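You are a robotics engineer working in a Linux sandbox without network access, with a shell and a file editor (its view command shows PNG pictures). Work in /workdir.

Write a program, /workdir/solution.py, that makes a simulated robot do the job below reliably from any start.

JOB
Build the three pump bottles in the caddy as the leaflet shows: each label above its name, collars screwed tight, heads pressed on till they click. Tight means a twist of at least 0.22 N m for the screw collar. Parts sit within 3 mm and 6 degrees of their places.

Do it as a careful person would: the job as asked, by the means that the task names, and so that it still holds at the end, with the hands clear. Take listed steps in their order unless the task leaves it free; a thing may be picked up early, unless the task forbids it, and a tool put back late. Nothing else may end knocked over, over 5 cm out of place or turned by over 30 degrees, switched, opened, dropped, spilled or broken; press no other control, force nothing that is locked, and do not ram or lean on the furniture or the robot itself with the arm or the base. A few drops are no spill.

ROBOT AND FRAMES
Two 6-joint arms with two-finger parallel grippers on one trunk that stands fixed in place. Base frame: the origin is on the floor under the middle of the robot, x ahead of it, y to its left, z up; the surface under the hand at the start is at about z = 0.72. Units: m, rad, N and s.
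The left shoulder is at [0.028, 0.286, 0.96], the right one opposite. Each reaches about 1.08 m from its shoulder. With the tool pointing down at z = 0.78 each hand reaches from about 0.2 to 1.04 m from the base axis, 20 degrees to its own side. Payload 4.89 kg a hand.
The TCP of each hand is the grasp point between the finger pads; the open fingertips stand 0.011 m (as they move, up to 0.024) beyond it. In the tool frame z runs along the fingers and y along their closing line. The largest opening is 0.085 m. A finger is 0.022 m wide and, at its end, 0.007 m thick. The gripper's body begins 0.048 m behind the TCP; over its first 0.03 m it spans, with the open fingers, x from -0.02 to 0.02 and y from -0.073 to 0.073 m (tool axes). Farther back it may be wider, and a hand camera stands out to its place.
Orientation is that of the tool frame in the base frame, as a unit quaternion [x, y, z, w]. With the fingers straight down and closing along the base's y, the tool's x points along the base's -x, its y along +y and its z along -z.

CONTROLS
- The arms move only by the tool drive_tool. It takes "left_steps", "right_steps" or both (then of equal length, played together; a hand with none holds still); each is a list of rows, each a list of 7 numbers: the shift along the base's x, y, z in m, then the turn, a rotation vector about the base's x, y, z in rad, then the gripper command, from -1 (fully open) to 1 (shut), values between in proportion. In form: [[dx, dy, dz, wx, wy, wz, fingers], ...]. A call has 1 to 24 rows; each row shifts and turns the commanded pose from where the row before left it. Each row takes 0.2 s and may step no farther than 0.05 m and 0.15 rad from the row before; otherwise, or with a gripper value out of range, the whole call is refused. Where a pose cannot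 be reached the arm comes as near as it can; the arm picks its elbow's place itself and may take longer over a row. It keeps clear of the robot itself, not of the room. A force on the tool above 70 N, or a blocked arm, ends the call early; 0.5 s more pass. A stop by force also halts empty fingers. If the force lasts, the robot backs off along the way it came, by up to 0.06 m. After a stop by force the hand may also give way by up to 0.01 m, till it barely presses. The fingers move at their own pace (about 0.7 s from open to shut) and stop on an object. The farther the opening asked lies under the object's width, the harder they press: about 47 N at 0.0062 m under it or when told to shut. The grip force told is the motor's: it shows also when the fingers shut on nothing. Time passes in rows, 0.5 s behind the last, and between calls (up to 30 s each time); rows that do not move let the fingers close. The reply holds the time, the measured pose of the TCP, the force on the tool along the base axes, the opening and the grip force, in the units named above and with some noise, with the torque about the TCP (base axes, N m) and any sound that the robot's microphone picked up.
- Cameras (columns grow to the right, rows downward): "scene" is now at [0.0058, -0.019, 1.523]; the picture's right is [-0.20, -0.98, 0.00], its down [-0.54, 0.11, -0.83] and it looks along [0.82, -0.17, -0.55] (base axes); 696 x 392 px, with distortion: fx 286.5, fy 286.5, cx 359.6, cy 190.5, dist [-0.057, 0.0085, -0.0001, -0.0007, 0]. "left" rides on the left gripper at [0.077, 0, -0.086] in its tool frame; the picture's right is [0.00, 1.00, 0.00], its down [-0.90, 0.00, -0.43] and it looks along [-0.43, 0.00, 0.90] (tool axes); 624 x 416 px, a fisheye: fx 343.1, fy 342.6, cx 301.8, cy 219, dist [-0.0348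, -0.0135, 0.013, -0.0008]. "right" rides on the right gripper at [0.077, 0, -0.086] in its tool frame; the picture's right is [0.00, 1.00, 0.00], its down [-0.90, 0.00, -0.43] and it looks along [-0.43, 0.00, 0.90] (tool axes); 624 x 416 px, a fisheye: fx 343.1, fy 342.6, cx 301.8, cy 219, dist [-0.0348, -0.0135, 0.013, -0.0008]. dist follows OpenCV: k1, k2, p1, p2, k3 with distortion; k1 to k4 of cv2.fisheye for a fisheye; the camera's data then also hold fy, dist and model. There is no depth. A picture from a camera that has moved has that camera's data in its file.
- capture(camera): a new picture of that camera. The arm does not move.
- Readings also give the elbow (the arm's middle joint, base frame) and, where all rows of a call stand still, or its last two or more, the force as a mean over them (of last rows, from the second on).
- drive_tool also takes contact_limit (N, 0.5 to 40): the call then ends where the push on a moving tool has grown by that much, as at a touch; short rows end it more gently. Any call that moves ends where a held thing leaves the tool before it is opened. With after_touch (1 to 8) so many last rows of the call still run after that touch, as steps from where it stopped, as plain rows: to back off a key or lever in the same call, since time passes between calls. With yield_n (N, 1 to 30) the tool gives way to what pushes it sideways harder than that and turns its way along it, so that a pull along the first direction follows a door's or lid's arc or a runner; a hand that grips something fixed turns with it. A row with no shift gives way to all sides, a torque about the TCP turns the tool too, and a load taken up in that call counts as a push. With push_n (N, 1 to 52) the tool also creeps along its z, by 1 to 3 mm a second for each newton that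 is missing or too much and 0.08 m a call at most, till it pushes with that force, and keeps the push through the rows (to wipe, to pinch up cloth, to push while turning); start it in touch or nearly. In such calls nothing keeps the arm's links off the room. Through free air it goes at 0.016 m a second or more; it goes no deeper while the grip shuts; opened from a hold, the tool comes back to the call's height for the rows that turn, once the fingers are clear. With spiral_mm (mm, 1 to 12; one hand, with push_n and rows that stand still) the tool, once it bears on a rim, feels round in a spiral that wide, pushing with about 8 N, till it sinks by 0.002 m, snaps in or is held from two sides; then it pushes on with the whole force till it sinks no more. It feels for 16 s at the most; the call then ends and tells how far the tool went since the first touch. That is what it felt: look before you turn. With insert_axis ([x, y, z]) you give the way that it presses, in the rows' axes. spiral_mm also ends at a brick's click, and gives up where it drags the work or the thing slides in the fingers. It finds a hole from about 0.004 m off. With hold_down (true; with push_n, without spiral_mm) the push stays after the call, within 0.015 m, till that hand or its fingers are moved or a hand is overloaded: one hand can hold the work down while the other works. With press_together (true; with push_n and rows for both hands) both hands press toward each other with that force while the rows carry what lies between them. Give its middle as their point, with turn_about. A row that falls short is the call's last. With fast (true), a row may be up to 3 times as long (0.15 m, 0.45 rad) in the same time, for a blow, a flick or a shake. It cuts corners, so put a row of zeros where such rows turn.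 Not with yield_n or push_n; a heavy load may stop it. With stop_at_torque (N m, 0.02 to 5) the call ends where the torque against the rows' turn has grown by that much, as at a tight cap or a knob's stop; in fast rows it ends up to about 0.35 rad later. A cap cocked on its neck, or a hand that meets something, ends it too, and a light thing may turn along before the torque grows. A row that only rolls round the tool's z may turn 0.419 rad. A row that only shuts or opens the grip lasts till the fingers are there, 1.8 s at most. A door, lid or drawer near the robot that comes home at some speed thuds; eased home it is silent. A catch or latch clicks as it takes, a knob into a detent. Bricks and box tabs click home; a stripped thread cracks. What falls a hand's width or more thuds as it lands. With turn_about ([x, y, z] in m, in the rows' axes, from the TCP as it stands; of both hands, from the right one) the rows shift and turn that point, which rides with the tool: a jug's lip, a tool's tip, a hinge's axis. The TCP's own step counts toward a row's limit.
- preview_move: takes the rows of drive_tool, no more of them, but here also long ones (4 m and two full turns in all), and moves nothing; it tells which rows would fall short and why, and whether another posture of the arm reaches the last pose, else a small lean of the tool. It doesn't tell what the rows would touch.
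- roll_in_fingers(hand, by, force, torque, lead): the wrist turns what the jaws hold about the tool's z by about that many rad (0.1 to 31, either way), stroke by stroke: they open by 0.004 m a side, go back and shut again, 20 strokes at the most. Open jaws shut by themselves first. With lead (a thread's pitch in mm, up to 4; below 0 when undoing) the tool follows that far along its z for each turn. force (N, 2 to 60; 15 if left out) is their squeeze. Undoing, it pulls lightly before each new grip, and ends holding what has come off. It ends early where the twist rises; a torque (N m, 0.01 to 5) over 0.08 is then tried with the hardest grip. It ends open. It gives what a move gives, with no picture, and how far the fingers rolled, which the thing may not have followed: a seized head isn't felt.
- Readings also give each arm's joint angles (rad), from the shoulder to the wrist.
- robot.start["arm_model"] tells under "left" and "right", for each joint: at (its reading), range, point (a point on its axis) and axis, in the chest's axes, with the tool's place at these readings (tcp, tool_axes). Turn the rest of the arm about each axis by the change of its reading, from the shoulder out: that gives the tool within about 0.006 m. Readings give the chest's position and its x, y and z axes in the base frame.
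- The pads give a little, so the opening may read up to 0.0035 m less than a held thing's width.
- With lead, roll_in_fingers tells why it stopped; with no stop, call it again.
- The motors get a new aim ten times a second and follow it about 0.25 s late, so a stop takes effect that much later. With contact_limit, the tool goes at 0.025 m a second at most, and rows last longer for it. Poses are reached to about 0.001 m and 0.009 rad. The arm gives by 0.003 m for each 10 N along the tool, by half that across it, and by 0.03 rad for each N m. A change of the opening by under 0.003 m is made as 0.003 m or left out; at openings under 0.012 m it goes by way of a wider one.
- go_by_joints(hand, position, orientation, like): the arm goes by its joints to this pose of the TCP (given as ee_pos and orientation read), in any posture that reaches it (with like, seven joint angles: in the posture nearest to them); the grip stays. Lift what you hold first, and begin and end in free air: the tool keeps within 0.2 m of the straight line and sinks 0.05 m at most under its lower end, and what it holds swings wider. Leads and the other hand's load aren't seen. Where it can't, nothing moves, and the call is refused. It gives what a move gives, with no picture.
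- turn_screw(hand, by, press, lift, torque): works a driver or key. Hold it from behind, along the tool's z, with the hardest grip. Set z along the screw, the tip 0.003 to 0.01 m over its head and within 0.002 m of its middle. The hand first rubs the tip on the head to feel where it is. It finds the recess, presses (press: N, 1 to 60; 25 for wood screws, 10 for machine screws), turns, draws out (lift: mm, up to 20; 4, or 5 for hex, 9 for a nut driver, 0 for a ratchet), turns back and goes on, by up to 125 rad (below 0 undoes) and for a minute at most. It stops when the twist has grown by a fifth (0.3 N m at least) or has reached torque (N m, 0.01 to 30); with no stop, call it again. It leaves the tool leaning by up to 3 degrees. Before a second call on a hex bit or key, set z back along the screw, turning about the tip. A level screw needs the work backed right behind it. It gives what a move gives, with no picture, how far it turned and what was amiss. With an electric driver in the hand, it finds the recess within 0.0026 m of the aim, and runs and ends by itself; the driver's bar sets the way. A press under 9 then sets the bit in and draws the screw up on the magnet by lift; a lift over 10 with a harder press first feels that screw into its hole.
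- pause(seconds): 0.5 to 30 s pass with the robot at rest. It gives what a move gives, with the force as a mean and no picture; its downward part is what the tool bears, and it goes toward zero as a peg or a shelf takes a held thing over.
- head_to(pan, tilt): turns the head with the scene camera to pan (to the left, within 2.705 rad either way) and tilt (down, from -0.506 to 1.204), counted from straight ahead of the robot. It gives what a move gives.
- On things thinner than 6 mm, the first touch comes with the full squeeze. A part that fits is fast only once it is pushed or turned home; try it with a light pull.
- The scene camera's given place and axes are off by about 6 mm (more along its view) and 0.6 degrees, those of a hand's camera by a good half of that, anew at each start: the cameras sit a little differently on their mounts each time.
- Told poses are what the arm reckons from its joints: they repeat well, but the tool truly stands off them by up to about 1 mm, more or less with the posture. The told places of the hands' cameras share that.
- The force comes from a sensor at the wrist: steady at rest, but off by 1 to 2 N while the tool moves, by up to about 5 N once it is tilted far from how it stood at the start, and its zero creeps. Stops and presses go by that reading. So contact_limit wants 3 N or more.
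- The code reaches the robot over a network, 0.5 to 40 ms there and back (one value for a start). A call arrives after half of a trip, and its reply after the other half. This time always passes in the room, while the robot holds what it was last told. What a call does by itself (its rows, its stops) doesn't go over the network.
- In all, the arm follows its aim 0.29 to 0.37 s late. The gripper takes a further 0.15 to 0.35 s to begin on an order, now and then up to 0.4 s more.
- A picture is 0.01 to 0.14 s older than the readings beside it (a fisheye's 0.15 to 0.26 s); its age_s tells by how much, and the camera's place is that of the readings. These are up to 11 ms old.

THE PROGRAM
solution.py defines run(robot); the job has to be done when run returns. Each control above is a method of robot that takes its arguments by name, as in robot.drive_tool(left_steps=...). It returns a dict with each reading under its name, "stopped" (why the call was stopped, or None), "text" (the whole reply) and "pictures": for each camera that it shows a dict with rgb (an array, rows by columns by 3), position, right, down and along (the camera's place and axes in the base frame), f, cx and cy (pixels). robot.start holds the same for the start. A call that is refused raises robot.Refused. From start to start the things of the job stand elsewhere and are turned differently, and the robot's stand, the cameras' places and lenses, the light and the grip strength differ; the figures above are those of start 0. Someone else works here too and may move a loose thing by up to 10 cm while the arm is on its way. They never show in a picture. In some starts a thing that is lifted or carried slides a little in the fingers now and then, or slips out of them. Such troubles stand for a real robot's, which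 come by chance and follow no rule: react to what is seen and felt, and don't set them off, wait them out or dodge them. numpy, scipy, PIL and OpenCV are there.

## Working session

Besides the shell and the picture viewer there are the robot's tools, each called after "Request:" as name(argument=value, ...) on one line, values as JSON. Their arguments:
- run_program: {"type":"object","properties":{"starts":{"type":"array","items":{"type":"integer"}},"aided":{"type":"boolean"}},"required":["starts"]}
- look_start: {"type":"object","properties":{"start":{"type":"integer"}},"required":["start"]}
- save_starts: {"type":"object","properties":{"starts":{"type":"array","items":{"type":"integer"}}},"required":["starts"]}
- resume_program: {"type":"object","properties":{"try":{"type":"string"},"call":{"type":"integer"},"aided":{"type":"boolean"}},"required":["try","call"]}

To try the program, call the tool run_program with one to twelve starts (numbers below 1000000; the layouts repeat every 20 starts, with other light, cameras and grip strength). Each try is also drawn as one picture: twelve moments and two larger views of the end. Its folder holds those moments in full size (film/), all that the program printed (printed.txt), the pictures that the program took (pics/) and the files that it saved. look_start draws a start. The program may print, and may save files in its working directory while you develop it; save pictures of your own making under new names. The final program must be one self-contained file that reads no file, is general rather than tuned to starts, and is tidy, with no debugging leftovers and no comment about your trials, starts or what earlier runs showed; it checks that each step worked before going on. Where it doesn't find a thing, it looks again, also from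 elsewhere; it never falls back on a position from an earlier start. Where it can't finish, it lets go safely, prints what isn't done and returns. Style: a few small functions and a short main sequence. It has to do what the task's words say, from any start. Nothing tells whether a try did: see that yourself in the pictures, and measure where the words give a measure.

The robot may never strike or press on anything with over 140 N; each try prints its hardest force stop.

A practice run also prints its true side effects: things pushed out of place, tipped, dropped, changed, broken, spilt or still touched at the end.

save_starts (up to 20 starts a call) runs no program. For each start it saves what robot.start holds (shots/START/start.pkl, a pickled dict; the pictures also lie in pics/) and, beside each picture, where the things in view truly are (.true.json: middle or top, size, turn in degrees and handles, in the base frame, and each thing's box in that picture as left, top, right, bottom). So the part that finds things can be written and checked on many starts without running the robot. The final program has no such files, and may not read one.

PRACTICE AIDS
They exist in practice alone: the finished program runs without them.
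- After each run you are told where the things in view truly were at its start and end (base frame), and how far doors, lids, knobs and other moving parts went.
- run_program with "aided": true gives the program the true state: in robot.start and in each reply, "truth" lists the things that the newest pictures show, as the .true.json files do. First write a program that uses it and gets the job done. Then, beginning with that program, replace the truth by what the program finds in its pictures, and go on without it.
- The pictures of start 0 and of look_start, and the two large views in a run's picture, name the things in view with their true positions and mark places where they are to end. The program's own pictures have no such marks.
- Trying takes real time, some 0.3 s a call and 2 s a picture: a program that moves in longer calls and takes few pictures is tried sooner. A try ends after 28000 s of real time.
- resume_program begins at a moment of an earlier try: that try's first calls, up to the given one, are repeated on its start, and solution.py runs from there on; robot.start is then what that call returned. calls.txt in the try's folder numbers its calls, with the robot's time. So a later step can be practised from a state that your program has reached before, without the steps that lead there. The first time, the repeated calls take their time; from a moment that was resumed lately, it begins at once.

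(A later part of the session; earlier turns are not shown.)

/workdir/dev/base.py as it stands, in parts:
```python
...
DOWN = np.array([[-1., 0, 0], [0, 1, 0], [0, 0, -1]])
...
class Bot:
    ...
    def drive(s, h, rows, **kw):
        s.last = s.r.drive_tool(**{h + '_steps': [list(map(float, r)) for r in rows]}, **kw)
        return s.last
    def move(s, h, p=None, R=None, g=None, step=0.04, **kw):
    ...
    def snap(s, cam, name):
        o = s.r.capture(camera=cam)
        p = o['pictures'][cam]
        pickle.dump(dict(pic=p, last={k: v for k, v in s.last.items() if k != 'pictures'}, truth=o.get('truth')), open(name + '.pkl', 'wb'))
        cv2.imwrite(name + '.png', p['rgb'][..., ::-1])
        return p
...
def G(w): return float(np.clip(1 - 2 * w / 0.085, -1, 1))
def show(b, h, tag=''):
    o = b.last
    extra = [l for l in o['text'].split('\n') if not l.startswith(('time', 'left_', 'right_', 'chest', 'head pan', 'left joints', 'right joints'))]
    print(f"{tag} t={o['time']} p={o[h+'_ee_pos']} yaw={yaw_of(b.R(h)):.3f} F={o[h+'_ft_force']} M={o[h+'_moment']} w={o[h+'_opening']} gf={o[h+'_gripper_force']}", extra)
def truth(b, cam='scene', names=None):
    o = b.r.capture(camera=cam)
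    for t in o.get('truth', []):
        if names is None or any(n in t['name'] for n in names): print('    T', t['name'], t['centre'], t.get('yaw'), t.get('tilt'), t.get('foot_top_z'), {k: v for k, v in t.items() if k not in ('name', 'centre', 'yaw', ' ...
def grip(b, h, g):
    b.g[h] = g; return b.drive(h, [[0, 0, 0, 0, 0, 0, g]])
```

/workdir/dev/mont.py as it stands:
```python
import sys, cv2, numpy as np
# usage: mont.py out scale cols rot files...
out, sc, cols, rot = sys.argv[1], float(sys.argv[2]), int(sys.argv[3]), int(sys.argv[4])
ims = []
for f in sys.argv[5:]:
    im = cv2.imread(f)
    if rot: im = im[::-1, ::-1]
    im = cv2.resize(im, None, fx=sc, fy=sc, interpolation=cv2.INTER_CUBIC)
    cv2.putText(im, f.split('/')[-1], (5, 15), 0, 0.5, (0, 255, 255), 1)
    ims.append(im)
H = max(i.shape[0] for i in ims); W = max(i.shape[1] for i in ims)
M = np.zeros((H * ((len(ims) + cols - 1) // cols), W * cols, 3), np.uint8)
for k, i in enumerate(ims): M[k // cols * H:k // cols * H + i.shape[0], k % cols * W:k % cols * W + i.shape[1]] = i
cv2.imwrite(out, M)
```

```bash
cd /workdir/runs/009_start6; grep -v STOP printed.txt | grep -v -e '0.608, -' | cut -c1-160 | head -30; python3 ../../dev/mont.py /tmp/a.png 1 3 1 hheld1.png hdown1.png hpressed1.png
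```

```text
at head t=239.5 p=[0.6204, -0.1643, 0.7553] yaw=-0.002 F=[0.3, 0.2, 0.3] M=[-0.03, 0.03, 0.02] w=0.0403 gf=0.0 []
gripped t=241.0 p=[0.6203, -0.1644, 0.7554] yaw=-0.002 F=[0.3, 0.3, 0.4] M=[-0.06, 0.03, 0.01] w=0.0239 gf=43.2 []
lifted t=242.7 p=[0.6191, -0.1636, 0.9399] yaw=0.008 F=[0.2, 0.9, 0.2] M=[-0.12, 0.01, -0.01] w=0.0239 gf=43.0 []
over t=245.6 p=[0.6404, 0.0938, 0.9206] yaw=-0.002 F=[-0.8, 0.7, 0.9] M=[-0.1, -0.13, 0.01] w=0.0239 gf=42.5 []
down t=247.9 p=[0.6405, 0.094, 0.9086] yaw=-0.002 F=[0.3, 0.1, 1.1] M=[-0.01, 0.07, 0.01] w=0.0239 gf=42.6 ["stopped in row 9 (right hand): the force on the too
    T pump head [0.628, 0.094, 0.892] -90.0 0 [0.882, 0.901] {}
press t=249.3 p=[0.6405, 0.0941, 0.9086] yaw=-0.002 F=[0.3, 0.0, 3.3] M=[0.0, 0.08, 0.01] w=0.0239 gf=43.1 []
press t=250.5 p=[0.6406, 0.0942, 0.9085] yaw=-0.002 F=[0.0, -0.6, 6.8] M=[0.02, 0.09, 0.02] w=0.0239 gf=42.9 []
press t=251.7 p=[0.6407, 0.0943, 0.9081] yaw=-0.002 F=[-0.2, -1.0, 7.8] M=[0.04, 0.09, 0.02] w=0.0239 gf=42.0 []
press t=253.0 p=[0.6406, 0.0944, 0.9078] yaw=-0.002 F=[0.0, -0.8, 9.2] M=[0.0, 0.12, 0.01] w=0.0239 gf=42.7 []
press t=254.2 p=[0.6403, 0.0945, 0.9076] yaw=-0.002 F=[0.3, -1.2, 12.0] M=[0.02, 0.08, 0.01] w=0.0239 gf=42.7 []
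press t=255.5 p=[0.6404, 0.0943, 0.9074] yaw=-0.002 F=[0.1, -0.3, 16.0] M=[0.0, 0.11, 0.01] w=0.0239 gf=42.4 []
press t=256.7 p=[0.6409, 0.0948, 0.9072] yaw=-0.002 F=[-2.2, -1.9, 18.4] M=[-0.01, 0.13, 0.02] w=0.0239 gf=42.6 []
press t=257.9 p=[0.6406, 0.0946, 0.9072] yaw=-0.002 F=[-1.0, -0.9, 19.8] M=[0.03, 0.07, 0.01] w=0.0239 gf=42.9 []
press t=259.2 p=[0.6406, 0.095, 0.907] yaw=-0.002 F=[-1.3, -2.6, 21.5] M=[0.04, 0.07, 0.01] w=0.0239 gf=42.9 []
press t=260.4 p=[0.6404, 0.0946, 0.9063] yaw=-0.002 F=[-1.7, -1.9, 23.7] M=[0.09, 0.02, 0.02] w=0.0239 gf=43.3 []
press t=261.7 p=[0.6405, 0.0946, 0.9062] yaw=-0.002 F=[-1.7, -1.2, 25.5] M=[0.05, 0.06, 0.02] w=0.0239 gf=43.3 []
press t=262.9 p=[0.6408, 0.0944, 0.9052] yaw=-0.002 F=[-2.0, -1.5, 27.7] M=[0.06, 0.07, 0.01] w=0.0239 gf=42.6 []
press t=264.1 p=[0.6409, 0.0945, 0.9048] yaw=-0.002 F=[-2.2, -1.9, 30.8] M=[0.04, 0.08, 0.02] w=0.0239 gf=42.8 []
press t=265.4 p=[0.6409, 0.0947, 0.9034] yaw=-0.002 F=[-2.2, -1.2, 30.1] M=[-0.03, 0.01, 0.02] w=0.0239 gf=43.2 []
press t=266.6 p=[0.641, 0.0945, 0.9018] yaw=-0.002 F=[-2.3, -0.6, 30.7] M=[-0.09, 0.01, 0.01] w=0.0239 gf=42.5 []
press t=267.9 p=[0.6412, 0.0948, 0.9003] yaw=-0.002 F=[-1.2, -0.9, 29.4] M=[-0.04, 0.1, 0.03] w=0.0239 gf=42.6 []
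press t=269.1 p=[0.6412, 0.0949, 0.8986] yaw=-0.002 F=[-1.9, -0.8, 29.9] M=[-0.05, 0.01, 0.03] w=0.0239 gf=42.4 []
press t=270.3 p=[0.6414, 0.0947, 0.8974] yaw=-0.002 F=[-1.5, -1.1, 30.1] M=[0.0, 0.08, 0.02] w=0.0236 gf=43.1 []
press t=271.6 p=[0.6414, 0.0948, 0.8957] yaw=-0.002 F=[-2.2, -0.8, 29.7] M=[-0.08, 0.01, 0.02] w=0.0236 gf=42.4 []
press t=272.8 p=[0.6413, 0.0949, 0.8947] yaw=-0.002 F=[-0.3, -0.3, 29.7] M=[-0.11, 0.01, 0.01] w=0.0236 gf=42.6 []
press t=274.1 p=[0.6414, 0.0949, 0.893] yaw=-0.002 F=[-0.5, -1.5, 29.3] M=[0.01, 0.02, 0.01] w=0.0236 gf=43.1 []
press t=275.3 p=[0.6417, 0.095, 0.8923] yaw=-0.002 F=[0.8, -2.1, 29.7] M=[0.11, 0.14, 0.02] w=0.0236 gf=42.7 []
    T dip tube pump [0.641, 0.095, 0.813] -93.0 0 [0.743, 0.883] {}
    T dip tube pump [0.64, 0.02, 0.813] -90.0 0 [0.743, 0.883] {}
```

View /tmp/a.png

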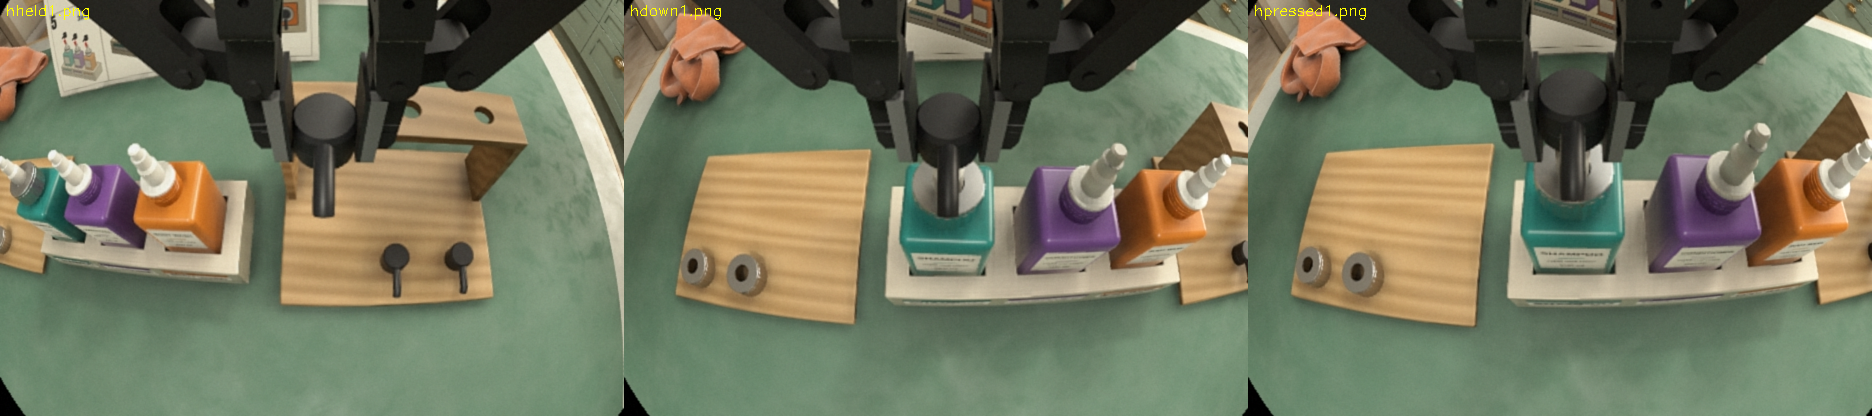

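```bash
cd /workdir
cat dev/base.py > solution.py; cat >> solution.py <<'EOF'

def run(robot):
    b = Bot(robot)
    b.g['right'] = G(0.04); b.g['left'] = G(0.05)
    cx, cy = 0.6405, 0.0205
    h = 'right'
    k = 1
    b.last = robot.pause(seconds=0.5); show(b, h); b.snap(h, f'hpart')
    b.move(h, [cx, cy + k * 0.074, 0.94], DOWN); show(b, h)
    grip(b, h, 1); show(b, h); b.snap(h, f'hshut')
    b.move(h, [cx, cy + k * 0.074, 0.91], DOWN, step=0.002, contact_limit=4); show(b, h, 'down'); b.snap(h, f'hdown{k}')
    truth(b, h, ['head'])
    for i in range(26):
        b.drive(h, [[0, 0, -0.0015, 0, 0, 0, 1]] + [[0, 0, 0, 0, 0, 0, 1]] * 2); show(b, h, 'press')
        if b.last[h + '_ft_force'][2] > 55: break
    truth(b, h, ['head', 'tube']); b.snap(h, f'hpressed{k}')
    b.drive(h, [[0, 0, 0.02, 0, 0, 0, 1]] * 3)
    grip(b, h, -1); b.snap(h, f'hdone{k}')
    truth(b, h, ['head'])
EOF
```

```text
(no output)
```

Request:
resume_program(try="009_start6", call=171, aided=true)

```text
start 6: the program ran to its end; ended at 316 s after 36 calls; force stops 0; side effects: none; picture: runs/010_start6/film.png
truly, at the start (base frame, m): shower caddy middle [0.64, 0.02, 0.742], turned -90.0 degrees; refill bottle middle [0.705, 0.193, 0.785], turned -90.0 degrees; dip tube pump middle [0.705, -0.164, 0.805], turned -90.0 degrees; refill bottle middle [0.705, 0.339, 0.785], turned -90.0 degrees; dip tube pump middle [0.705, -0.226, 0.805], turned -90.0 degrees; refill bottle middle [0.705, 0.266, 0.785], turned -90.0 degrees; dip tube pump middle [0.705, -0.288, 0.805], turned -90.0 degrees; screw collar middle [0.61, 0.328, 0.738], turned -90.0 degrees; pump head middle [0.608, -0.164, 0.739], turned -90.0 degrees; screw collar middle [0.61, 0.266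, 0.738], turned -90.0 degrees; pump head middle [0.608, -0.226, 0.739], turned -90.0 degrees; screw collar middle [0.61, 0.204, 0.738], turned -90.0 degrees; pump head middle [0.608, -0.288, 0.739], turned -90.0 degrees; bottle board middle [0.66, 0.266, 0.724], turned -90.0 degrees; pump board middle [0.66, -0.226, 0.778], turned -90.0 degrees
truly, at the end (base frame, m): shower caddy middle [0.64, 0.02, 0.742], turned -90.0 degrees; refill bottle middle [0.641, 0.095, 0.788], turned -90.0 degrees; dip tube pump middle [0.642, 0.095, 0.813], turned -92.0 degrees; refill bottle middle [0.64, 0.02, 0.788], turned -91.0 degrees; dip tube pump middle [0.64, 0.02, 0.813], turned -90.0 degrees; refill bottle middle [0.64, -0.054, 0.788], turned -90.0 degrees; dip tube pump middle [0.64, -0.054, 0.813], turned -90.0 degrees; screw collar middle [0.61, 0.328, 0.738], turned -90.0 degrees; pump head middle [0.629, 0.096, 0.884], turned -90.0 degrees; screw collar middle [0.61, 0.266, 0.738], turned -90.0 degrees; pump head middle [0.608, -0.226, 0.739], turned -90.0 degrees; screw collar middle [0.641, 0.095, 0.842], turned 80.0 degrees; pump head middle [0.608, -0.288, 0.739], turned -90.0 degrees; bottle board middle [0.66, 0.266, 0.724], turned -90.0 degrees; shower set leaflet middle [0.966, 0.059, 0.853], turned -87.0 degrees; pump board middle [0.66, -0.226, 0.778], turned -90.0 degrees
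5] w=0.0 gf=33.1 []
press t=292.5 p=[0.6405, 0.0949, 0.9223] yaw=0.008 F=[-2.5, -0.7, 18.3] M=[0.0, 0.07, 0.04] w=0.0 gf=32.8 []
press t=293.7 p=[0.6404, 0.0955, 0.9224] yaw=0.008 F=[-3.2, -1.9, 20.8] M=[-0.05, 0.08, 0.05] w=0.0 gf=33.4 []
press t=295.0 p=[0.64, 0.0953, 0.9223] yaw=0.008 F=[-1.5, -0.3, 23.0] M=[-0.1, 0.09, 0.03] w=0.0 gf=32.9 []
press t=296.2 p=[0.6404, 0.0956, 0.9223] yaw=0.008 F=[-2.7, -2.4, 25.2] M=[-0.09, 0.17, 0.03] w=0.0 gf=32.7 []
press t=297.4 p=[0.6401, 0.0955, 0.9222] yaw=0.008 F=[-2.0, -0.8, 28.8] M=[-0.12, 0.14, 0.03] w=0.0 gf=33.0 []
press t=298.7 p=[0.6404, 0.0955, 0.9222] yaw=0.008 F=[-3.8, -1.1, 30.8] M=[-0.11, 0.14, 0.03] w=0.0 gf=33.2 []
press t=299.9 p=[0.6402, 0.0956, 0.9221] yaw=0.008 F=[-3.0, -1.0, 34.3] M=[-0.13, 0.15, 0.02] w=0.0 gf=32.9 []
press t=301.2 p=[0.6405, 0.0957, 0.9183] yaw=0.008 F=[-3.0, -1.7, 30.3] M=[-0.03, 0.28, 0.03] w=0.0 gf=33.1 ['heard: snap']
press t=302.4 p=[0.6403, 0.0957, 0.9183] yaw=0.008 F=[-2.0, -2.0, 32.9] M=[0.01, 0.22, 0.03] w=0.0 gf=33.1 []
press t=303.6 p=[0.6405, 0.0957, 0.9183] yaw=0.006 F=[-3.8, -2.7, 35.1] M=[0.01, 0.29, 0.03] w=0.0 gf=32.4 []
press t=304.9 p=[0.6403, 0.0957, 0.9182] yaw=0.008 F=[-3.1, -2.7, 38.6] M=[-0.02, 0.24, 0.01] w=0.0 gf=32.7 []
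press t=306.1 p=[0.6403, 0.0957, 0.9182] yaw=0.008 F=[-2.9, -2.6, 40.4] M=[-0.05, 0.23, 0.01] w=0.0 gf=33.1 []
press t=307.4 p=[0.6403, 0.0957, 0.9182] yaw=0.008 F=[-3.2, -3.2, 44.5] M=[-0.05, 0.3, 0.02] w=0.0 gf=32.8 []
press t=308.6 p=[0.6403, 0.0957, 0.9182] yaw=0.008 F=[-3.7, -3.3, 45.8] M=[-0.07, 0.29, 0.01] w=0.0 gf=33.0 []
press t=309.9 p=[0.6403, 0.0957, 0.9181] yaw=0.008 F=[-4.1, -3.8, 49.6] M=[-0.08, 0.34, 0.01] w=0.0 gf=33.2 []
press t=311.1 p=[0.6403, 0.0958, 0.9181] yaw=0.006 F=[-4.4, -4.3, 51.8] M=[-0.05, 0.36, 0.01] w=0.0 gf=32.7 []
press t=312.3 p=[0.6403, 0.0958, 0.9181] yaw=0.006 F=[-4.9, -4.7, 55.4] M=[-0.1, 0.38, 0.01] w=0.0 gf=32.9 []
    T dip tube pump [0.642, 0.096, 0.813] -92.0 0 [0.743, 0.883] {}
    T dip tube pump [0.64, 0.02, 0.813] -90.0 0 [0.743, 0.883] {}
    T dip tube pump [0.64, -0.054, 0.813] -90.0 0 [0.743, 0.883] {}
    T pump head [0.63, 0.096, 0.884] -90.0 0 [0.874, 0.894] {}
    T pump head [0.608, -0.226, 0.739] -90.0 0 [0.729, 0.748] {}
    T pump head [0.608, -0.288, 0.739] -90.0 0 [0.729, 0.748] {}
    T pump head [0.629, 0.096, 0.884] -90.0 0 [0.875, 0.894] {}
    T pump head [0.608, -0.226, 0.739] -90.0 0 [0.729, 0.748] {}
    T pump head [0.608, -0.288, 0.739] -90.0 0 [0.729, 0.748] {}
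```

```bash
cd /workdir; df -h . | tail -1
cat > dev/aided.py <<'EOF'
import numpy as np, cv2, pickle
from scipy.spatial.transform import Rotation as Rot
DOWN = np.array([[-1., 0, 0], [0, 1, 0], [0, 0, -1]])
def Rz(a): return Rot.from_rotvec([0, 0, a]).as_matrix()
def Ry(a): return Rot.from_rotvec([0, a, 0]).as_matrix()
def yaw_of(R): return np.arctan2(-R[0, 1], R[1, 1])
def G(w): return float(np.clip(1 - 2 * w / 0.085, -1, 1))
LOG = []; T = {}
class Lost(Exception): pass
class Hand:
    def __init__(s, robot, name): s.r, s.h, s.o, s.g = robot, name, robot.start, -1.
    p = property(lambda s: np.array(s.o[s.h + '_ee_pos']))
    R = property(lambda s: Rot.from_quat(s.o[s.h + '_orientation']).as_matrix())
    w = property(lambda s: s.o[s.h + '_opening'])
    def extra(s): return [l[:150] for l in s.o['text'].split('\n') if not l.startswith(('time', 'left_', 'right_', 'chest', 'head pan', 'left joints', 'right joints'))]
    def show(s, tag):
        o, h = s.o, s.h
        print(f"{tag} t={o['time']} p={o[h+'_ee_pos']} yaw={yaw_of(s.R):.3f} F={o[h+'_ft_force']} Mz={o[h+'_moment'][2]} w={s.w}", [e[:60] for e in s.extra()])
    def drive(s, rows, **kw):
        s.o = s.r.drive_tool(**{s.h + '_steps': [[*map(float, r), s.g] for r in rows]}, **kw)
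        e = [x for x in s.extra() if 'as much as was asked' not in x]
        if e: print('  !!', s.o['time'], s.p, s.w, e)
    def shift(s, d, w=(0, 0, 0), step=0.04, **kw):
        d, w = np.array(d, float), np.array(w, float)
        n = max(1, int(np.ceil(max(np.linalg.norm(d) / step, np.linalg.norm(w) / 0.14))))
        rows = [[*(d / n), *(w / n)]] * n
        while rows:
            s.drive(rows[:24], **kw); rows = rows[24:]
            if s.o['stopped']:
                if 'contact_limit' not in kw: raise Lost(s.o['stopped'])
                break
    def go(s, p, R, fine=False, w=None):
        if w is not None: s.g = G(w)
        if abs(yaw_of(R) - yaw_of(s.R)) > 2.5: s.go((s.p + p) / 2, Rz((yaw_of(R) + yaw_of(s.R)) / 2) @ DOWN)
        for i in range(4):
            s.shift(p - s.p, Rot.from_matrix(R @ s.R.T).as_rotvec())
            e = np.linalg.norm(s.p - p)
            if e < (0.0004 if fine else 0.003): break
        if fine: print('  fine', i, (1000 * (s.p - p)).round(1), Rot.from_matrix(R @ s.R.T).as_rotvec().round(3))
        if e > 0.006: raise Lost('short')
    def grip(s, w): s.g = G(w); s.drive([[0] * 6])
    def snap(s, tag, cam=None):
        cam = cam or s.h
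        if cam != 'scene': s.o = s.r.pause(seconds=0.5)
        o = s.r.capture(camera=cam); p = dict(o['pictures'][cam])
        p['png'] = cv2.imencode('.png', p.pop('rgb'))[1]
        LOG.append(dict(tag=tag, hand=s.h, pic=p, last={k: v for k, v in s.o.items() if k not in ('pictures', 'truth')}, truth=o.get('truth')))
        return [t for t in o['truth'] if 'size' in t]
    def view(s, tgt, dist, yaw, tilt):
        R = Rz(yaw) @ Ry(-tilt) @ DOWN
        s.go(np.array(tgt) - R @ np.array([-0.43, 0, 0.903]) * dist - R @ np.array([0.077, 0, -0.086]), R)
    def up(s, z): s.shift([0, 0, z - s.p[2]])
    def park(s): s.up(max(s.p[2], 0.97)); s.go(np.array([0.5, 0.42 if s.h == 'left' else -0.45, 1.02]), DOWN, w=0.085)

def near(ts, name, p):
    c = [t for t in ts if t['name'] == name]
    if not c: raise Lost('not seen ' + name)
    t = min(c, key=lambda t: np.linalg.norm(np.array(t['centre'])[:2] - p[:2]))
    yaw = np.radians(t['yaw'] + 90); q = np.array(t['centre'])
    if name == 'pump head': q = q + Rz(yaw) @ [0.012, 0, 0]
    return q, yaw, t
SPEC = {'refill bottle': (0.086, 0.064, 0.95), 'dip tube pump': (0.131, 0.036, 1.025), 'screw collar': (0.025, 0.048, 0.95), 'pump head': (0.026, 0.038, 0.95)}
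def pick(h, name, p, tag, cad):
    gz, w, carry = SPEC[name]
    for attempt in range(3):
        h.up(max(h.p[2], 0.96))
        h.go(np.array([p[0] + 0.03, p[1], max(0.94, p[2] + 0.14)]), DOWN, w=0.085)
        q, yaw, t = near(h.snap(tag + 'look'), name, p)
        if np.linalg.norm(q - p) > 0.003: print('  !! MOVED before look', name, p, q, t['yaw'], t['tilt']); h.snap('moved', 'scene')
        p = q
        if name in ('screw collar', 'dip tube pump'): yaw = 0
        if name == 'screw collar' and abs(p[1] - cad[1]) < 0.175: yaw = -1.57
        z = t['foot_top_z'][0] + gz; R = Rz(yaw) @ DOWN
        h.go(np.array([p[0], p[1], max(0.93, z + 0.06)]), R, w=w); h.go(np.array([p[0], p[1], z + 0.06]), R, fine=True)
        q, _, t = near(h.snap(tag + 'hover'), name, p)
        if np.linalg.norm(q - p) > 0.003: print('  !! MOVED before hover', name, p, q, t['yaw'], t['tilt']); p = q; h.snap('moved', 'scene'); continue
        h.shift([0, 0, z - h.p[2]], step=0.005, contact_limit=6)
        if h.o['stopped']: h.show('  !! touched')
        q, _, t = near(h.snap(tag + 'at'), name, p)
        if np.linalg.norm(q - p) > 0.003: print('  !! MOVED before grip', name, p, q, t['yaw'], t['tilt']); p = q; h.snap('moved', 'scene'); continue
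        h.grip(0); h.show(tag + ' grip'); q, _, t = near(h.snap(tag + 'grip'), name, p)
        h.ref = h.R.T @ (q - h.p); h.dyaw = yaw_of(h.R) - np.radians(t['yaw'] + 90)
        h.shift([0, 0, carry - h.p[2]], step=0.025)
        return
    raise Lost('no pick')
def inhand(h, name, tag):
    ts = h.snap(tag); q, yaw, t = near(ts, name, h.p + h.R @ h.ref) if name != 'dip tube pump' else near([x for x in ts if x['centre'][2] > 0.83 or x['name'] != name], name, h.p)
    d = h.R.T @ (q - h.p) - h.ref
    if np.linalg.norm(d) > 0.002 or t['tilt'] > 1: print('  !! SLID', tag, (d * 1000).round(1), t['yaw'], t['tilt'], h.w)
    return ts
def pocket(ts, k, cad):
    q, yaw, t = near(ts, 'shower caddy', cad)
    if np.linalg.norm(q - cad) > 0.003: print('  !! CADDY MOVED', cad, q, t['yaw'])
    cad[:] = q
    return q + Rz(yaw) @ [0, 0.074 * k, 0], yaw
def do(h, name, p, k, cad):
    tag = name.split()[-1] + str(k) + '_'
    pick(h, name, p, tag, cad)
    inhand(h, name, tag + 'lift')
    z = h.p[2]
    h.go(np.array([cad[0] + 0.045, cad[1] + 0.074 * k, z]), DOWN)
    ts = inhand(h, name, tag + 'target'); s, yaw = pocket(ts, k, cad); R = Rz(yaw) @ DOWN
    if name in ('screw collar', 'pump head'): s = near([t for t in ts], 'dip tube pump', s)[0]
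    zz = {'refill bottle': 0.862, 'dip tube pump': 0.99, 'screw collar': 0.918, 'pump head': 0.919}[name]
    h.go(np.array([s[0], s[1], z]), R); h.go(np.array([s[0], s[1], zz]), R, fine=True)
    inhand(h, name, tag + 'over')
    end = {'refill bottle': 0.818, 'dip tube pump': 0.874, 'screw collar': 0.866, 'pump head': 0.908}[name]
    for i in range(4):
        h.shift([0, 0, end - 0.008 - h.p[2]], step=0.004, contact_limit=6); h.show(tag + ' down')
        if h.p[2] < end + 0.002: break
    if name == 'screw collar':
        h.o = h.r.roll_in_fingers(hand=h.h, by=22, force=15, torque=0.3, lead=3); h.show('roll'); h.g = G(h.w)
    if name == 'pump head':
        h.drive([[0] * 6] * 12, push_n=22); h.show('push')
    h.grip(SPEC[name][1]); h.snap(tag + 'open'); h.shift([0, 0, 0.03]); h.go(np.array([s[0], s[1], 0.94]), R)
    if name == 'pump head':
        h.snap(tag + 'part')
        h.grip(0); h.shift([0, 0, -0.03], step=0.003, contact_limit=5); h.show('touch')
        h.drive([[0] * 6] * 15, push_n=48); h.show('press'); h.shift([0, 0, 0.04])
    h.go(np.array([s[0] + 0.03, s[1], 0.96]), R, w=0.085)
    print('   ->', near(h.snap(tag + 'done'), name, s)[2])

def run(robot):
    L, Rt = Hand(robot, 'left'), Hand(robot, 'right')
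    try:
        Rt.park(); L.go(np.array([0.62, 0.08, 1.08]), DOWN)
        ts = L.snap('survey'); cad = near(ts, 'shower caddy', np.zeros(3))[0]
        home = {}
        for h, names in ((Rt, ('dip tube pump', 'pump head')), (L, ('refill bottle', 'screw collar'))):
            (L if h is Rt else Rt).park()
            h.go(np.array([cad[0], cad[1] + (0.24 if h is L else -0.24), 1.05]), DOWN); ts = h.snap('side')
            for n in names: home[n] = sorted([near([t], n, cad)[0] for t in ts if t['name'] == n], key=lambda q: abs(q[1] - cad[1]))
            top = [cad[0], cad[1], 0.765]
            for yaw in (0, 1.5, -1.5): h.view(top, 0.29, yaw, 0); h.snap('cal')
            h.view(top, 0.29, 0, 0); h.view(top, 0.22, 0, 0.55); h.snap('cal'); h.view(top, 0.29, 0, 0)
        for h, name, ks in ((L, 'refill bottle', (1, -1, 0)), (Rt, 'dip tube pump', (1, 0, -1)), (L, 'screw collar', (-1, 0, 1)), (Rt, 'pump head', (1, 0, -1))):
            for p, k in zip(home[name], ks):
                try: do(h, name, p, k, cad)
                except Lost as e:
                    h.show('  !! LOST ' + str(e)[:200]); h.snap('lost'); h.up(1.05); h.grip(0.085)
                    print('  !! ', [t for t in h.snap('lost2') if t['name'] == name]); print('  !! ', [t for t in h.snap('lost3', 'scene') if t['name'] == name])
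                    return
            h.park()
    finally:
        pickle.dump(LOG, open('log.pkl', 'wb'))
EOF
cp dev/aided.py solution.py
```

```text
/dev/vda        252G  1.6G   80G   2% /
```

Request:
run_program(starts=[0,3], aided=true)

```text
start 0: the program ran to its end; ended at 830 s after 533 calls; force stops 0; side effects: none; picture: runs/011_start0/film.png
truly, at the start (base frame, m): shower caddy middle [0.74, -0.03, 0.742], turned -90.0 degrees; refill bottle middle [0.805, 0.143, 0.785], turned -90.0 degrees; dip tube pump middle [0.805, -0.214, 0.805], turned -90.0 degrees; refill bottle middle [0.805, 0.289, 0.785], turned -90.0 degrees; dip tube pump middle [0.805, -0.276, 0.805], turned -90.0 degrees; refill bottle middle [0.805, 0.216, 0.785], turned -90.0 degrees; dip tube pump middle [0.805, -0.338, 0.805], turned -90.0 degrees; screw collar middle [0.71, 0.278, 0.738], turned -90.0 degrees; pump head middle [0.708, -0.214, 0.739], turned -90.0 degrees; screw collar middle [0.71, 0.216, 0.738], turned -90.0 degrees; pump head middle [0.708, -0.276, 0.739], turned -90.0 degrees; screw collar middle [0.706, 0.124, 0.738], turned -14.0 degrees; pump head middle [0.708, -0.338, 0.739], turned -90.0 degrees; pump board middle [0.76, -0.276, 0.778], turned -90.0 degrees; bottle board middle [0.76, 0.216, 0.724], turned -90.0 degrees
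truly, at the end (base frame, m): shower caddy middle [0.74, -0.03, 0.742], turned -90.0 degrees; refill bottle middle [0.741, 0.045, 0.788], turned -90.0 degrees; dip tube pump middle [0.741, 0.045, 0.813], turned -95.0 degrees; refill bottle middle [0.741, -0.029, 0.788], turned -90.0 degrees; dip tube pump middle [0.741, -0.029, 0.813], turned -90.0 degrees; refill bottle middle [0.74, -0.103, 0.788], turned -90.0 degrees; dip tube pump middle [0.74, -0.104, 0.813], turned -92.0 degrees; screw collar middle [0.741, 0.045, 0.842], turned 82.0 degrees; pump head middle [0.729, 0.045, 0.884], turned -90.0 degrees; screw collar middle [0.741, -0.029, 0.842], turned 82.0 degrees; pump head middle [0.729, -0.029, 0.884], turned -91.0 degrees; screw collar middle [0.74, -0.103, 0.842], turned -122.0 degrees; pump head middle [0.728, -0.104, 0.884], turned -89.0 degrees; pump board middle [0.76, -0.276, 0.778], turned -90.0 degrees; bottle board middle [0.76, 0.216, 0.724], turned -90.0 degrees
_ down t=709.3 p=[0.7401, 0.0442, 0.907] yaw=0.006 F=[-0.4, -0.3, 1.1] Mz=0.04 w=0.024 ['stopped in row 5 (right hand): the force on the tool changed']
push t=712.4 p=[0.7407, 0.044, 0.9051] yaw=0.006 F=[-3.1, -0.5, 21.9] Mz=0.04 w=0.024 []
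touch t=721.8 p=[0.7408, 0.0432, 0.9216] yaw=-0.004 F=[-0.8, 0.1, 2.1] Mz=0.04 w=0.0 ['stopped in row 9 (right hand): the force on the tool changed']
  !! 725.4 [0.7411 0.0441 0.9175] 0.0 ['heard: snap']
press t=725.4 p=[0.7411, 0.0441, 0.9175] yaw=-0.004 F=[-5.5, -4.8, 48.4] Mz=-0.01 w=0.0 ['heard: snap']
   -> {'name': 'pump head', 'centre': [0.729, 0.045, 0.884], 'size': [0.024, 0.048, 0.019], 'yaw': -90.0, 'tilt': 0, 'foot_top_z': [0.875, 0.894]}
  fine 1 [ 0.   0.3 -0.1] [ 0.     0.002 -0.002]
head0_ grip t=743.3 p=[0.7197, -0.2767, 0.7547] yaw=0.002 F=[0.3, 0.5, 0.3] Mz=0.03 w=0.024 []
  fine 3 [ 0.1  0.4 -0.3] [-0.006  0.002  0.002]
head0_ down t=758.3 p=[0.7406, -0.0294, 0.907] yaw=-0.002 F=[-0.7, -0.2, 1.3] Mz=0.01 w=0.024 ['stopped in row 5 (right hand): the force on the tool changed']
push t=761.4 p=[0.7409, -0.0296, 0.9046] yaw=-0.002 F=[-3.8, -0.1, 21.9] Mz=0.03 w=0.024 []
touch t=770.7 p=[0.7404, -0.0301, 0.9221] yaw=-0.002 F=[0.1, -0.4, 2.3] Mz=0.04 w=0.0 ['stopped in row 9 (right hand): the force on the tool changed']
  !! 774.4 [ 0.7404 -0.0301  0.9174] 0.0 ['heard: snap']
press t=774.4 p=[0.7404, -0.0301, 0.9174] yaw=-0.002 F=[-5.2, -2.9, 47.0] Mz=0.02 w=0.0 ['heard: snap']
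   -> {'name': 'pump head', 'centre': [0.729, -0.029, 0.884], 'size': [0.024, 0.048, 0.019], 'yaw': -91.0, 'tilt': 0, 'foot_top_z': [0.875, 0.894]}
  fine 0 [0.1 0.  0.1] [-0.008  0.     0.004]
head-1_ grip t=791.6 p=[0.7202, -0.3379, 0.7552] yaw=-0.004 F=[-0.3, -0.1, 0.6] Mz=0.02 w=0.024 []
  fine 3 [0.  0.9 0.3] [0.002 0.002 0.004]
head-1_ down t=806.5 p=[0.7392, -0.1035, 0.9062] yaw=-0.004 F=[-0.2, 0.3, -0.1] Mz=0.02 w=0.024 ['stopped in row 5 (right hand): the force on the tool changed']
  !! 809.6 [ 0.7396 -0.1035  0.9009] 0.024 ['heard: snap']
push t=809.6 p=[0.7396, -0.1035, 0.9009] yaw=0.002 F=[-1.5, -2.1, 21.4] Mz=0.06 w=0.024 ['heard: snap']
touch t=819.0 p=[0.7387, -0.104, 0.9176] yaw=0.002 F=[-0.8, -0.1, 2.1] Mz=0.04 w=0.0 ['stopped in row 10 (right hand): the force on the tool change']
press t=822.7 p=[0.7396, -0.1037, 0.9173] yaw=0.004 F=[-7.0, -4.3, 48.9] Mz=0.07 w=0.0 []
   -> {'name': 'pump head', 'centre': [0.728, -0.104, 0.884], 'size': [0.024, 0.048, 0.019], 'yaw': -89.0, 'tilt': 0, 'foot_top_z': [0.875, 0.894]}

start 3: the program ran to its end; ended at 137 s after 118 calls; force stops 0; side effects: none; picture: runs/011_start3/film.png
truly, at the start (base frame, m): shower caddy middle [0.69, -0.13, 0.742], turned -90.0 degrees; refill bottle middle [0.749, 0.049, 0.785], turned -101.0 degrees; dip tube pump middle [0.755, -0.314, 0.805], turned -90.0 degrees; refill bottle middle [0.777, 0.191, 0.785], turned -101.0 degrees; dip tube pump middle [0.755, -0.376, 0.805], turned -90.0 degrees; refill bottle middle [0.763, 0.12, 0.785], turned -101.0 degrees; dip tube pump middle [0.755, -0.438, 0.805], turned -90.0 degrees; screw collar middle [0.682, 0.199, 0.738], turned -101.0 degrees; pump head middle [0.658, -0.314, 0.739], turned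 -90.0 degrees; screw collar middle [0.67, 0.138, 0.738], turned -101.0 degrees; pump head middle [0.658, -0.376, 0.739], turned -90.0 degrees; screw collar middle [0.658, 0.078, 0.738], turned -101.0 degrees; pump head middle [0.658, -0.438, 0.739], turned -90.0 degrees; bottle board middle [0.719, 0.129, 0.724], turned -101.0 degrees; pump board middle [0.71, -0.376, 0.778], turned -90.0 degrees
truly, at the end (base frame, m): shower caddy middle [0.69, -0.13, 0.742], turned -90.0 degrees; refill bottle middle [0.69, -0.056, 0.788], turned -90.0 degrees; dip tube pump middle [0.755, -0.314, 0.805], turned -90.0 degrees; refill bottle middle [0.777, 0.191, 0.785], turned -101.0 degrees; dip tube pump middle [0.755, -0.376, 0.805], turned -90.0 degrees; refill bottle middle [0.825, -0.125, 0.745], turned 14.0 degrees; dip tube pump middle [0.755, -0.438, 0.805], turned -90.0 degrees; screw collar middle [0.682, 0.199, 0.738], turned -101.0 degrees; pump head middle [0.658, -0.314, 0.739], turned -90.0 degrees; screw collar middle [0.67, 0.138, 0.738], turned -101.0 degrees; pump head middle [0.658, -0.376, 0.739], turned -90.0 degrees; screw collar middle [0.658, 0.078, 0.738], turned -101.0 degrees; pump head middle [0.658, -0.438, 0.739], turned -90.0 degrees; pump board middle [0.71, -0.376, 0.778], turned -90.0 degrees; shower set leaflet middle [1.017, -0.08, 0.853], turned -91.0 degrees; bottle board middle [0.719, 0.129, 0.724], turned -101.0 degrees
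t=98.7 p=[0.6894, -0.0564, 0.8224] yaw=-0.004 F=[0.8, 0.3, 1.0] Mz=0.0 w=0.05 ['stopped in row 3 (left hand): the force on the tool changed ']
   -> {'name': 'refill bottle', 'centre': [0.69, -0.056, 0.788], 'size': [0.05, 0.05, 0.113], 'yaw': -90.0, 'tilt': 0, 'foot_top_z': [0.732, 0.845]}
  fine 3 [-0.2 -0.2  0.4] [-0.002  0.    -0.008]
bottle-1_ grip t=123.0 p=[0.7628, 0.1195, 0.8158] yaw=-0.184 F=[0.8, 0.0, 0.3] Mz=0.01 w=0.05 []
  !! 129.6 [ 0.7367 -0.1667  0.9498] 0.05 ['left hand out of reach, approached as far as the arm can: row 9 (row 9: joint 3 at its end (1 is at the shoulder); short by 0.037 m and 0.017 rad)']
  !! 130.5 [ 0.7353 -0.1683  0.9489] 0.05 ['left hand out of reach, approached as far as the arm can: row 1 (row 1: joint 3 at its end (1 is at the shoulder); short by 0.035 m and 0.017 rad)']
  !! 131.4 [ 0.7346 -0.171   0.9488] 0.05 ['left hand out of reach, approached as far as the arm can: row 1 (row 1: joint 3 at its end (1 is at the shoulder); short by 0.033 m and 0.017 rad)']
  !! 132.2 [ 0.7339 -0.1728  0.9486] 0.05 ['left hand out of reach, approached as far as the arm can: row 1 (row 1: joint 3 at its end (1 is at the shoulder); short by 0.031 m and 0.017 rad)']
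  !! LOST short t=132.2 p=[0.7339, -0.1728, 0.9486] yaw=-0.016 F=[1.2, 0.3, 0.0] Mz=0.01 w=0.05 ['left hand out of reach, approached as far as the arm can: ro']
  !! 134.2 [ 0.7323 -0.1718  0.959 ] 0.05 ['left hand out of reach, approached as far as the arm can: row 1 (row 1: joint 3 at its end (1 is at the shoulder); short by 0.023 m and 0.0 rad)']
  !! 135.5 [ 0.7323 -0.1719  0.9589] 0.0853 ['heard: thud']
  !!  [{'name': 'refill bottle', 'centre': [0.69, -0.056, 0.788], 'size': [0.05, 0.05, 0.113], 'yaw': -90.0, 'tilt': 0, 'foot_top_z': [0.732, 0.845]}, {'name': 'refill bottle', 'centre': [0.777, 0.191, 0.785], 'size': [0.05, 0.05, 0.113], 'yaw': -101.0, 'tilt': 0, 'foot_top_z': [0.729, 0.842]}, {'name': 'refill bottle', 'centre': [0.825, -0.125, 0.745], 'size': [0.05, 0.05, 0.113], 'yaw': 14.0, 'tilt': 90, 'foot_top_z': [0.72, 0.77]}]
  !!  [{'name': 'refill bottle', 'centre': [0.69, -0.056, 0.788], 'size': [0.05, 0.05, 0.113], 'yaw': -90.0, 'tilt': 0, 'foot_top_z': [0.732, 0.845]}, {'name': 'refill bottle', 'centre': [0.777, 0.191, 0.785], 'size': [0.05, 0.05, 0.113], 'yaw': -101.0, 'tilt': 0, 'foot_top_z': [0.729, 0.842]}, {'name': 'refill bottle', 'centre': [0.825, -0.125, 0.745], 'size': [0.05, 0.05, 0.113], 'yaw': 14.0, 'tilt': 90, 'foot_top_z': [0.72, 0.77]}]
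```

```bash
cd /workdir
cut -c1-150 runs/011_start0/printed.txt | grep -v -e '->' | head -50; grep -c . runs/011_start0/printed.txt;  grep -e roll -e '!!' runs/011_start0/printed.txt | cut -c1-220; grep -e down runs/011_start3/printed.txt | cut -c1-150
```

```text
  fine 2 [-0.2 -0.2  0.1] [-0.004  0.004  0.002]
bottle1_ grip t=77.9 p=[0.8051, 0.1428, 0.8157] yaw=-0.002 F=[0.1, -0.2, -0.2] Mz=0.02 w=0.0499 []
  fine 3 [-0.2 -0.3  0.4] [-0.004  0.006  0.   ]
bottle1_ down t=93.7 p=[0.7401, 0.0436, 0.8186] yaw=0.000 F=[-0.6, -0.1, 1.3] Mz=0.01 w=0.0499 ['stopped in row 14 (left hand): the force on the tool 
  fine 0 [0.  0.3 0. ] [-0.002 -0.008  0.   ]
bottle-1_ grip t=115.0 p=[0.8052, 0.2164, 0.8153] yaw=-0.000 F=[0.4, -0.2, 0.0] Mz=0.01 w=0.0499 []
  fine 3 [ 0.4  0.6 -0.2] [-0.004  0.     0.004]
bottle-1_ down t=132.3 p=[0.7405, -0.1035, 0.8182] yaw=-0.004 F=[-0.2, 0.3, 0.5] Mz=0.02 w=0.0499 ['stopped in row 13 (left hand): the force on the to
  fine 3 [ 0.  -0.4  0.3] [-0.004 -0.006 -0.006]
bottle0_ grip t=156.9 p=[0.8049, 0.2884, 0.8147] yaw=0.006 F=[-0.2, 0.2, 0.3] Mz=0.0 w=0.0499 []
  fine 1 [ 0.2 -0.2  0.2] [0.002 0.    0.006]
bottle0_ down t=172.2 p=[0.7402, -0.0303, 0.8181] yaw=-0.006 F=[-0.5, 0.1, 1.2] Mz=0.01 w=0.0499 ['stopped in row 14 (left hand): the force on the too
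  fine 3 [-0.5 -0.1  0.2] [ 0.006 -0.002 -0.002]
pump1_ grip t=200.6 p=[0.8045, -0.2139, 0.8659] yaw=0.002 F=[-0.4, 0.8, 0.7] Mz=0.01 w=0.0141 []
  fine 2 [0.1 0.3 0. ] [-0.002  0.    -0.002]
pump1_ down t=220.5 p=[0.7402, 0.0441, 0.8741] yaw=0.002 F=[-0.6, 0.5, 1.8] Mz=0.01 w=0.0141 ['stopped in row 7 (right hand): the force on the tool ch
  fine 3 [0.5 0.  0.1] [ 0.     0.002 -0.002]
pump0_ grip t=243.8 p=[0.8056, -0.2761, 0.8663] yaw=0.002 F=[-0.4, 0.5, 0.3] Mz=0.02 w=0.0141 []
  fine 3 [-0.2 -0.4 -0.2] [-0.002 -0.006 -0.002]
pump0_ down t=264.4 p=[0.7408, -0.0302, 0.8745] yaw=0.002 F=[-0.8, 0.2, 1.6] Mz=0.02 w=0.0141 ['stopped in row 7 (right hand): the force on the tool c
  fine 3 [-0.4  0.5  0.6] [-0.002  0.004 -0.002]
pump-1_ grip t=287.5 p=[0.8045, -0.3377, 0.865] yaw=0.002 F=[-0.6, 0.0, 0.6] Mz=0.02 w=0.0141 []
  fine 3 [-0.3 -0.6  0.3] [0.006 0.002 0.   ]
pump-1_ down t=308.0 p=[0.7402, -0.1039, 0.8733] yaw=-0.000 F=[-0.6, 0.1, 1.2] Mz=0.01 w=0.0141 ['stopped in row 7 (right hand): the force on the tool
  fine 3 [-0.4 -0.1 -0.1] [ 0.001 -0.007 -0.006]
collar-1_ grip t=337.7 p=[0.7061, 0.1238, 0.7545] yaw=-1.564 F=[0.1, 0.3, 0.3] Mz=0.03 w=0.0341 []
  fine 3 [-0.6  0.   0.2] [0.    0.    0.002]
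collar-1_ down t=355.7 p=[0.7393, -0.104, 0.8659] yaw=-0.002 F=[0.4, 0.3, 1.0] Mz=0.01 w=0.0341 ['stopped in row 16 (left hand): the force on the tool
roll t=432.9 p=[0.7402, -0.1041, 0.8589] yaw=-0.354 F=[-0.2, 0.1, -0.3] Mz=0.01 w=0.0513 ['fingers rolled: 15.813', 'strokes: 8', 'stopped: the twist 
  fine 3 [0.3 0.2 0.6] [ 0.002 -0.002  0.   ]
collar0_ grip t=457.2 p=[0.7099, 0.2154, 0.7533] yaw=0.000 F=[0.2, -0.1, 0.0] Mz=0.02 w=0.0348 []
  fine 3 [ 0.1  0.  -0.2] [0.008 0.002 0.   ]
collar0_ down t=474.2 p=[0.7399, -0.0302, 0.8651] yaw=-0.000 F=[0.4, -0.3, 1.2] Mz=0.02 w=0.0348 ['stopped in row 16 (left hand): the force on the too
roll t=549.7 p=[0.7402, -0.0297, 0.8588] yaw=-0.389 F=[0.5, -0.1, -0.7] Mz=0.01 w=0.0519 ['fingers rolled: 15.813', 'strokes: 8', 'stopped: the twist 
  fine 3 [ 0.6  0.1 -0.1] [ 0.004 -0.002 -0.004]
collar1_ grip t=574.4 p=[0.7109, 0.2782, 0.7545] yaw=0.004 F=[0.2, -0.1, -0.1] Mz=0.02 w=0.0348 []
  fine 3 [-0.1 -0.2  0.3] [ 0.     0.    -0.004]
collar1_ down t=591.4 p=[0.7413, 0.0444, 0.866] yaw=0.004 F=[-0.1, 0.2, 0.4] Mz=0.01 w=0.0348 ['stopped in row 16 (left hand): the force on the tool c
roll t=668.3 p=[0.7401, 0.0444, 0.8602] yaw=-0.401 F=[0.0, -0.4, -0.3] Mz=0.01 w=0.0519 ['fingers rolled: 15.952', 'strokes: 8', 'stopped: the twist a
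  fine 0 [ 0.1 -0.1  0.3] [ 0.004 -0.002  0.   ]
head1_ grip t=694.4 p=[0.72, -0.2141, 0.7554] yaw=0.000 F=[-0.5, -0.4, 0.7] Mz=0.02 w=0.024 []
  fine 3 [-0.2 -0.4 -0.5] [-0.004  0.    -0.006]
head1_ down t=709.3 p=[0.7401, 0.0442, 0.907] yaw=0.006 F=[-0.4, -0.3, 1.1] Mz=0.04 w=0.024 ['stopped in row 5 (right hand): the force on the tool cha
push t=712.4 p=[0.7407, 0.044, 0.9051] yaw=0.006 F=[-3.1, -0.5, 21.9] Mz=0.04 w=0.024 []
touch t=721.8 p=[0.7408, 0.0432, 0.9216] yaw=-0.004 F=[-0.8, 0.1, 2.1] Mz=0.04 w=0.0 ['stopped in row 9 (right hand): the force on the tool changed']
  !! 725.4 [0.7411 0.0441 0.9175] 0.0 ['heard: snap']
press t=725.4 p=[0.7411, 0.0441, 0.9175] yaw=-0.004 F=[-5.5, -4.8, 48.4] Mz=-0.01 w=0.0 ['heard: snap']
  fine 1 [ 0.   0.3 -0.1] [ 0.     0.002 -0.002]
head0_ grip t=743.3 p=[0.7197, -0.2767, 0.7547] yaw=0.002 F=[0.3, 0.5, 0.3] Mz=0.03 w=0.024 []
  fine 3 [ 0.1  0.4 -0.3] [-0.006  0.002  0.002]
75
roll t=432.9 p=[0.7402, -0.1041, 0.8589] yaw=-0.354 F=[-0.2, 0.1, -0.3] Mz=0.01 w=0.0513 ['fingers rolled: 15.813', 'strokes: 8', 'stopped: the twist at the wrist rose to the torque asked for']
roll t=549.7 p=[0.7402, -0.0297, 0.8588] yaw=-0.389 F=[0.5, -0.1, -0.7] Mz=0.01 w=0.0519 ['fingers rolled: 15.813', 'strokes: 8', 'stopped: the twist at the wrist rose to the torque asked for']
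roll t=668.3 p=[0.7401, 0.0444, 0.8602] yaw=-0.401 F=[0.0, -0.4, -0.3] Mz=0.01 w=0.0519 ['fingers rolled: 15.952', 'strokes: 8', 'stopped: the twist at the wrist rose to the torque asked for']
  !! 725.4 [0.7411 0.0441 0.9175] 0.0 ['heard: snap']
  !! 774.4 [ 0.7404 -0.0301  0.9174] 0.0 ['heard: snap']
  !! 809.6 [ 0.7396 -0.1035  0.9009] 0.024 ['heard: snap']
bottle1_ down t=95.2 p=[0.6892, -0.0564, 0.8224] yaw=-0.004 F=[1.0, 0.5, 3.0] Mz=-0.01 w=0.05 ['stopped in row 13 (left hand): the force on the tool c
bottle1_ down t=96.4 p=[0.6893, -0.0564, 0.8224] yaw=-0.004 F=[0.7, 0.3, 1.2] Mz=0.01 w=0.05 ['stopped in row 3 (left hand): the force on the tool cha
bottle1_ down t=97.5 p=[0.6894, -0.0564, 0.8224] yaw=-0.004 F=[0.7, 0.3, 1.9] Mz=0.01 w=0.05 ['stopped in row 3 (left hand): the force on the tool cha
bottle1_ down t=98.7 p=[0.6894, -0.0564, 0.8224] yaw=-0.004 F=[0.8, 0.3, 1.0] Mz=0.0 w=0.05 ['stopped in row 3 (left hand): the force on the tool chan
```

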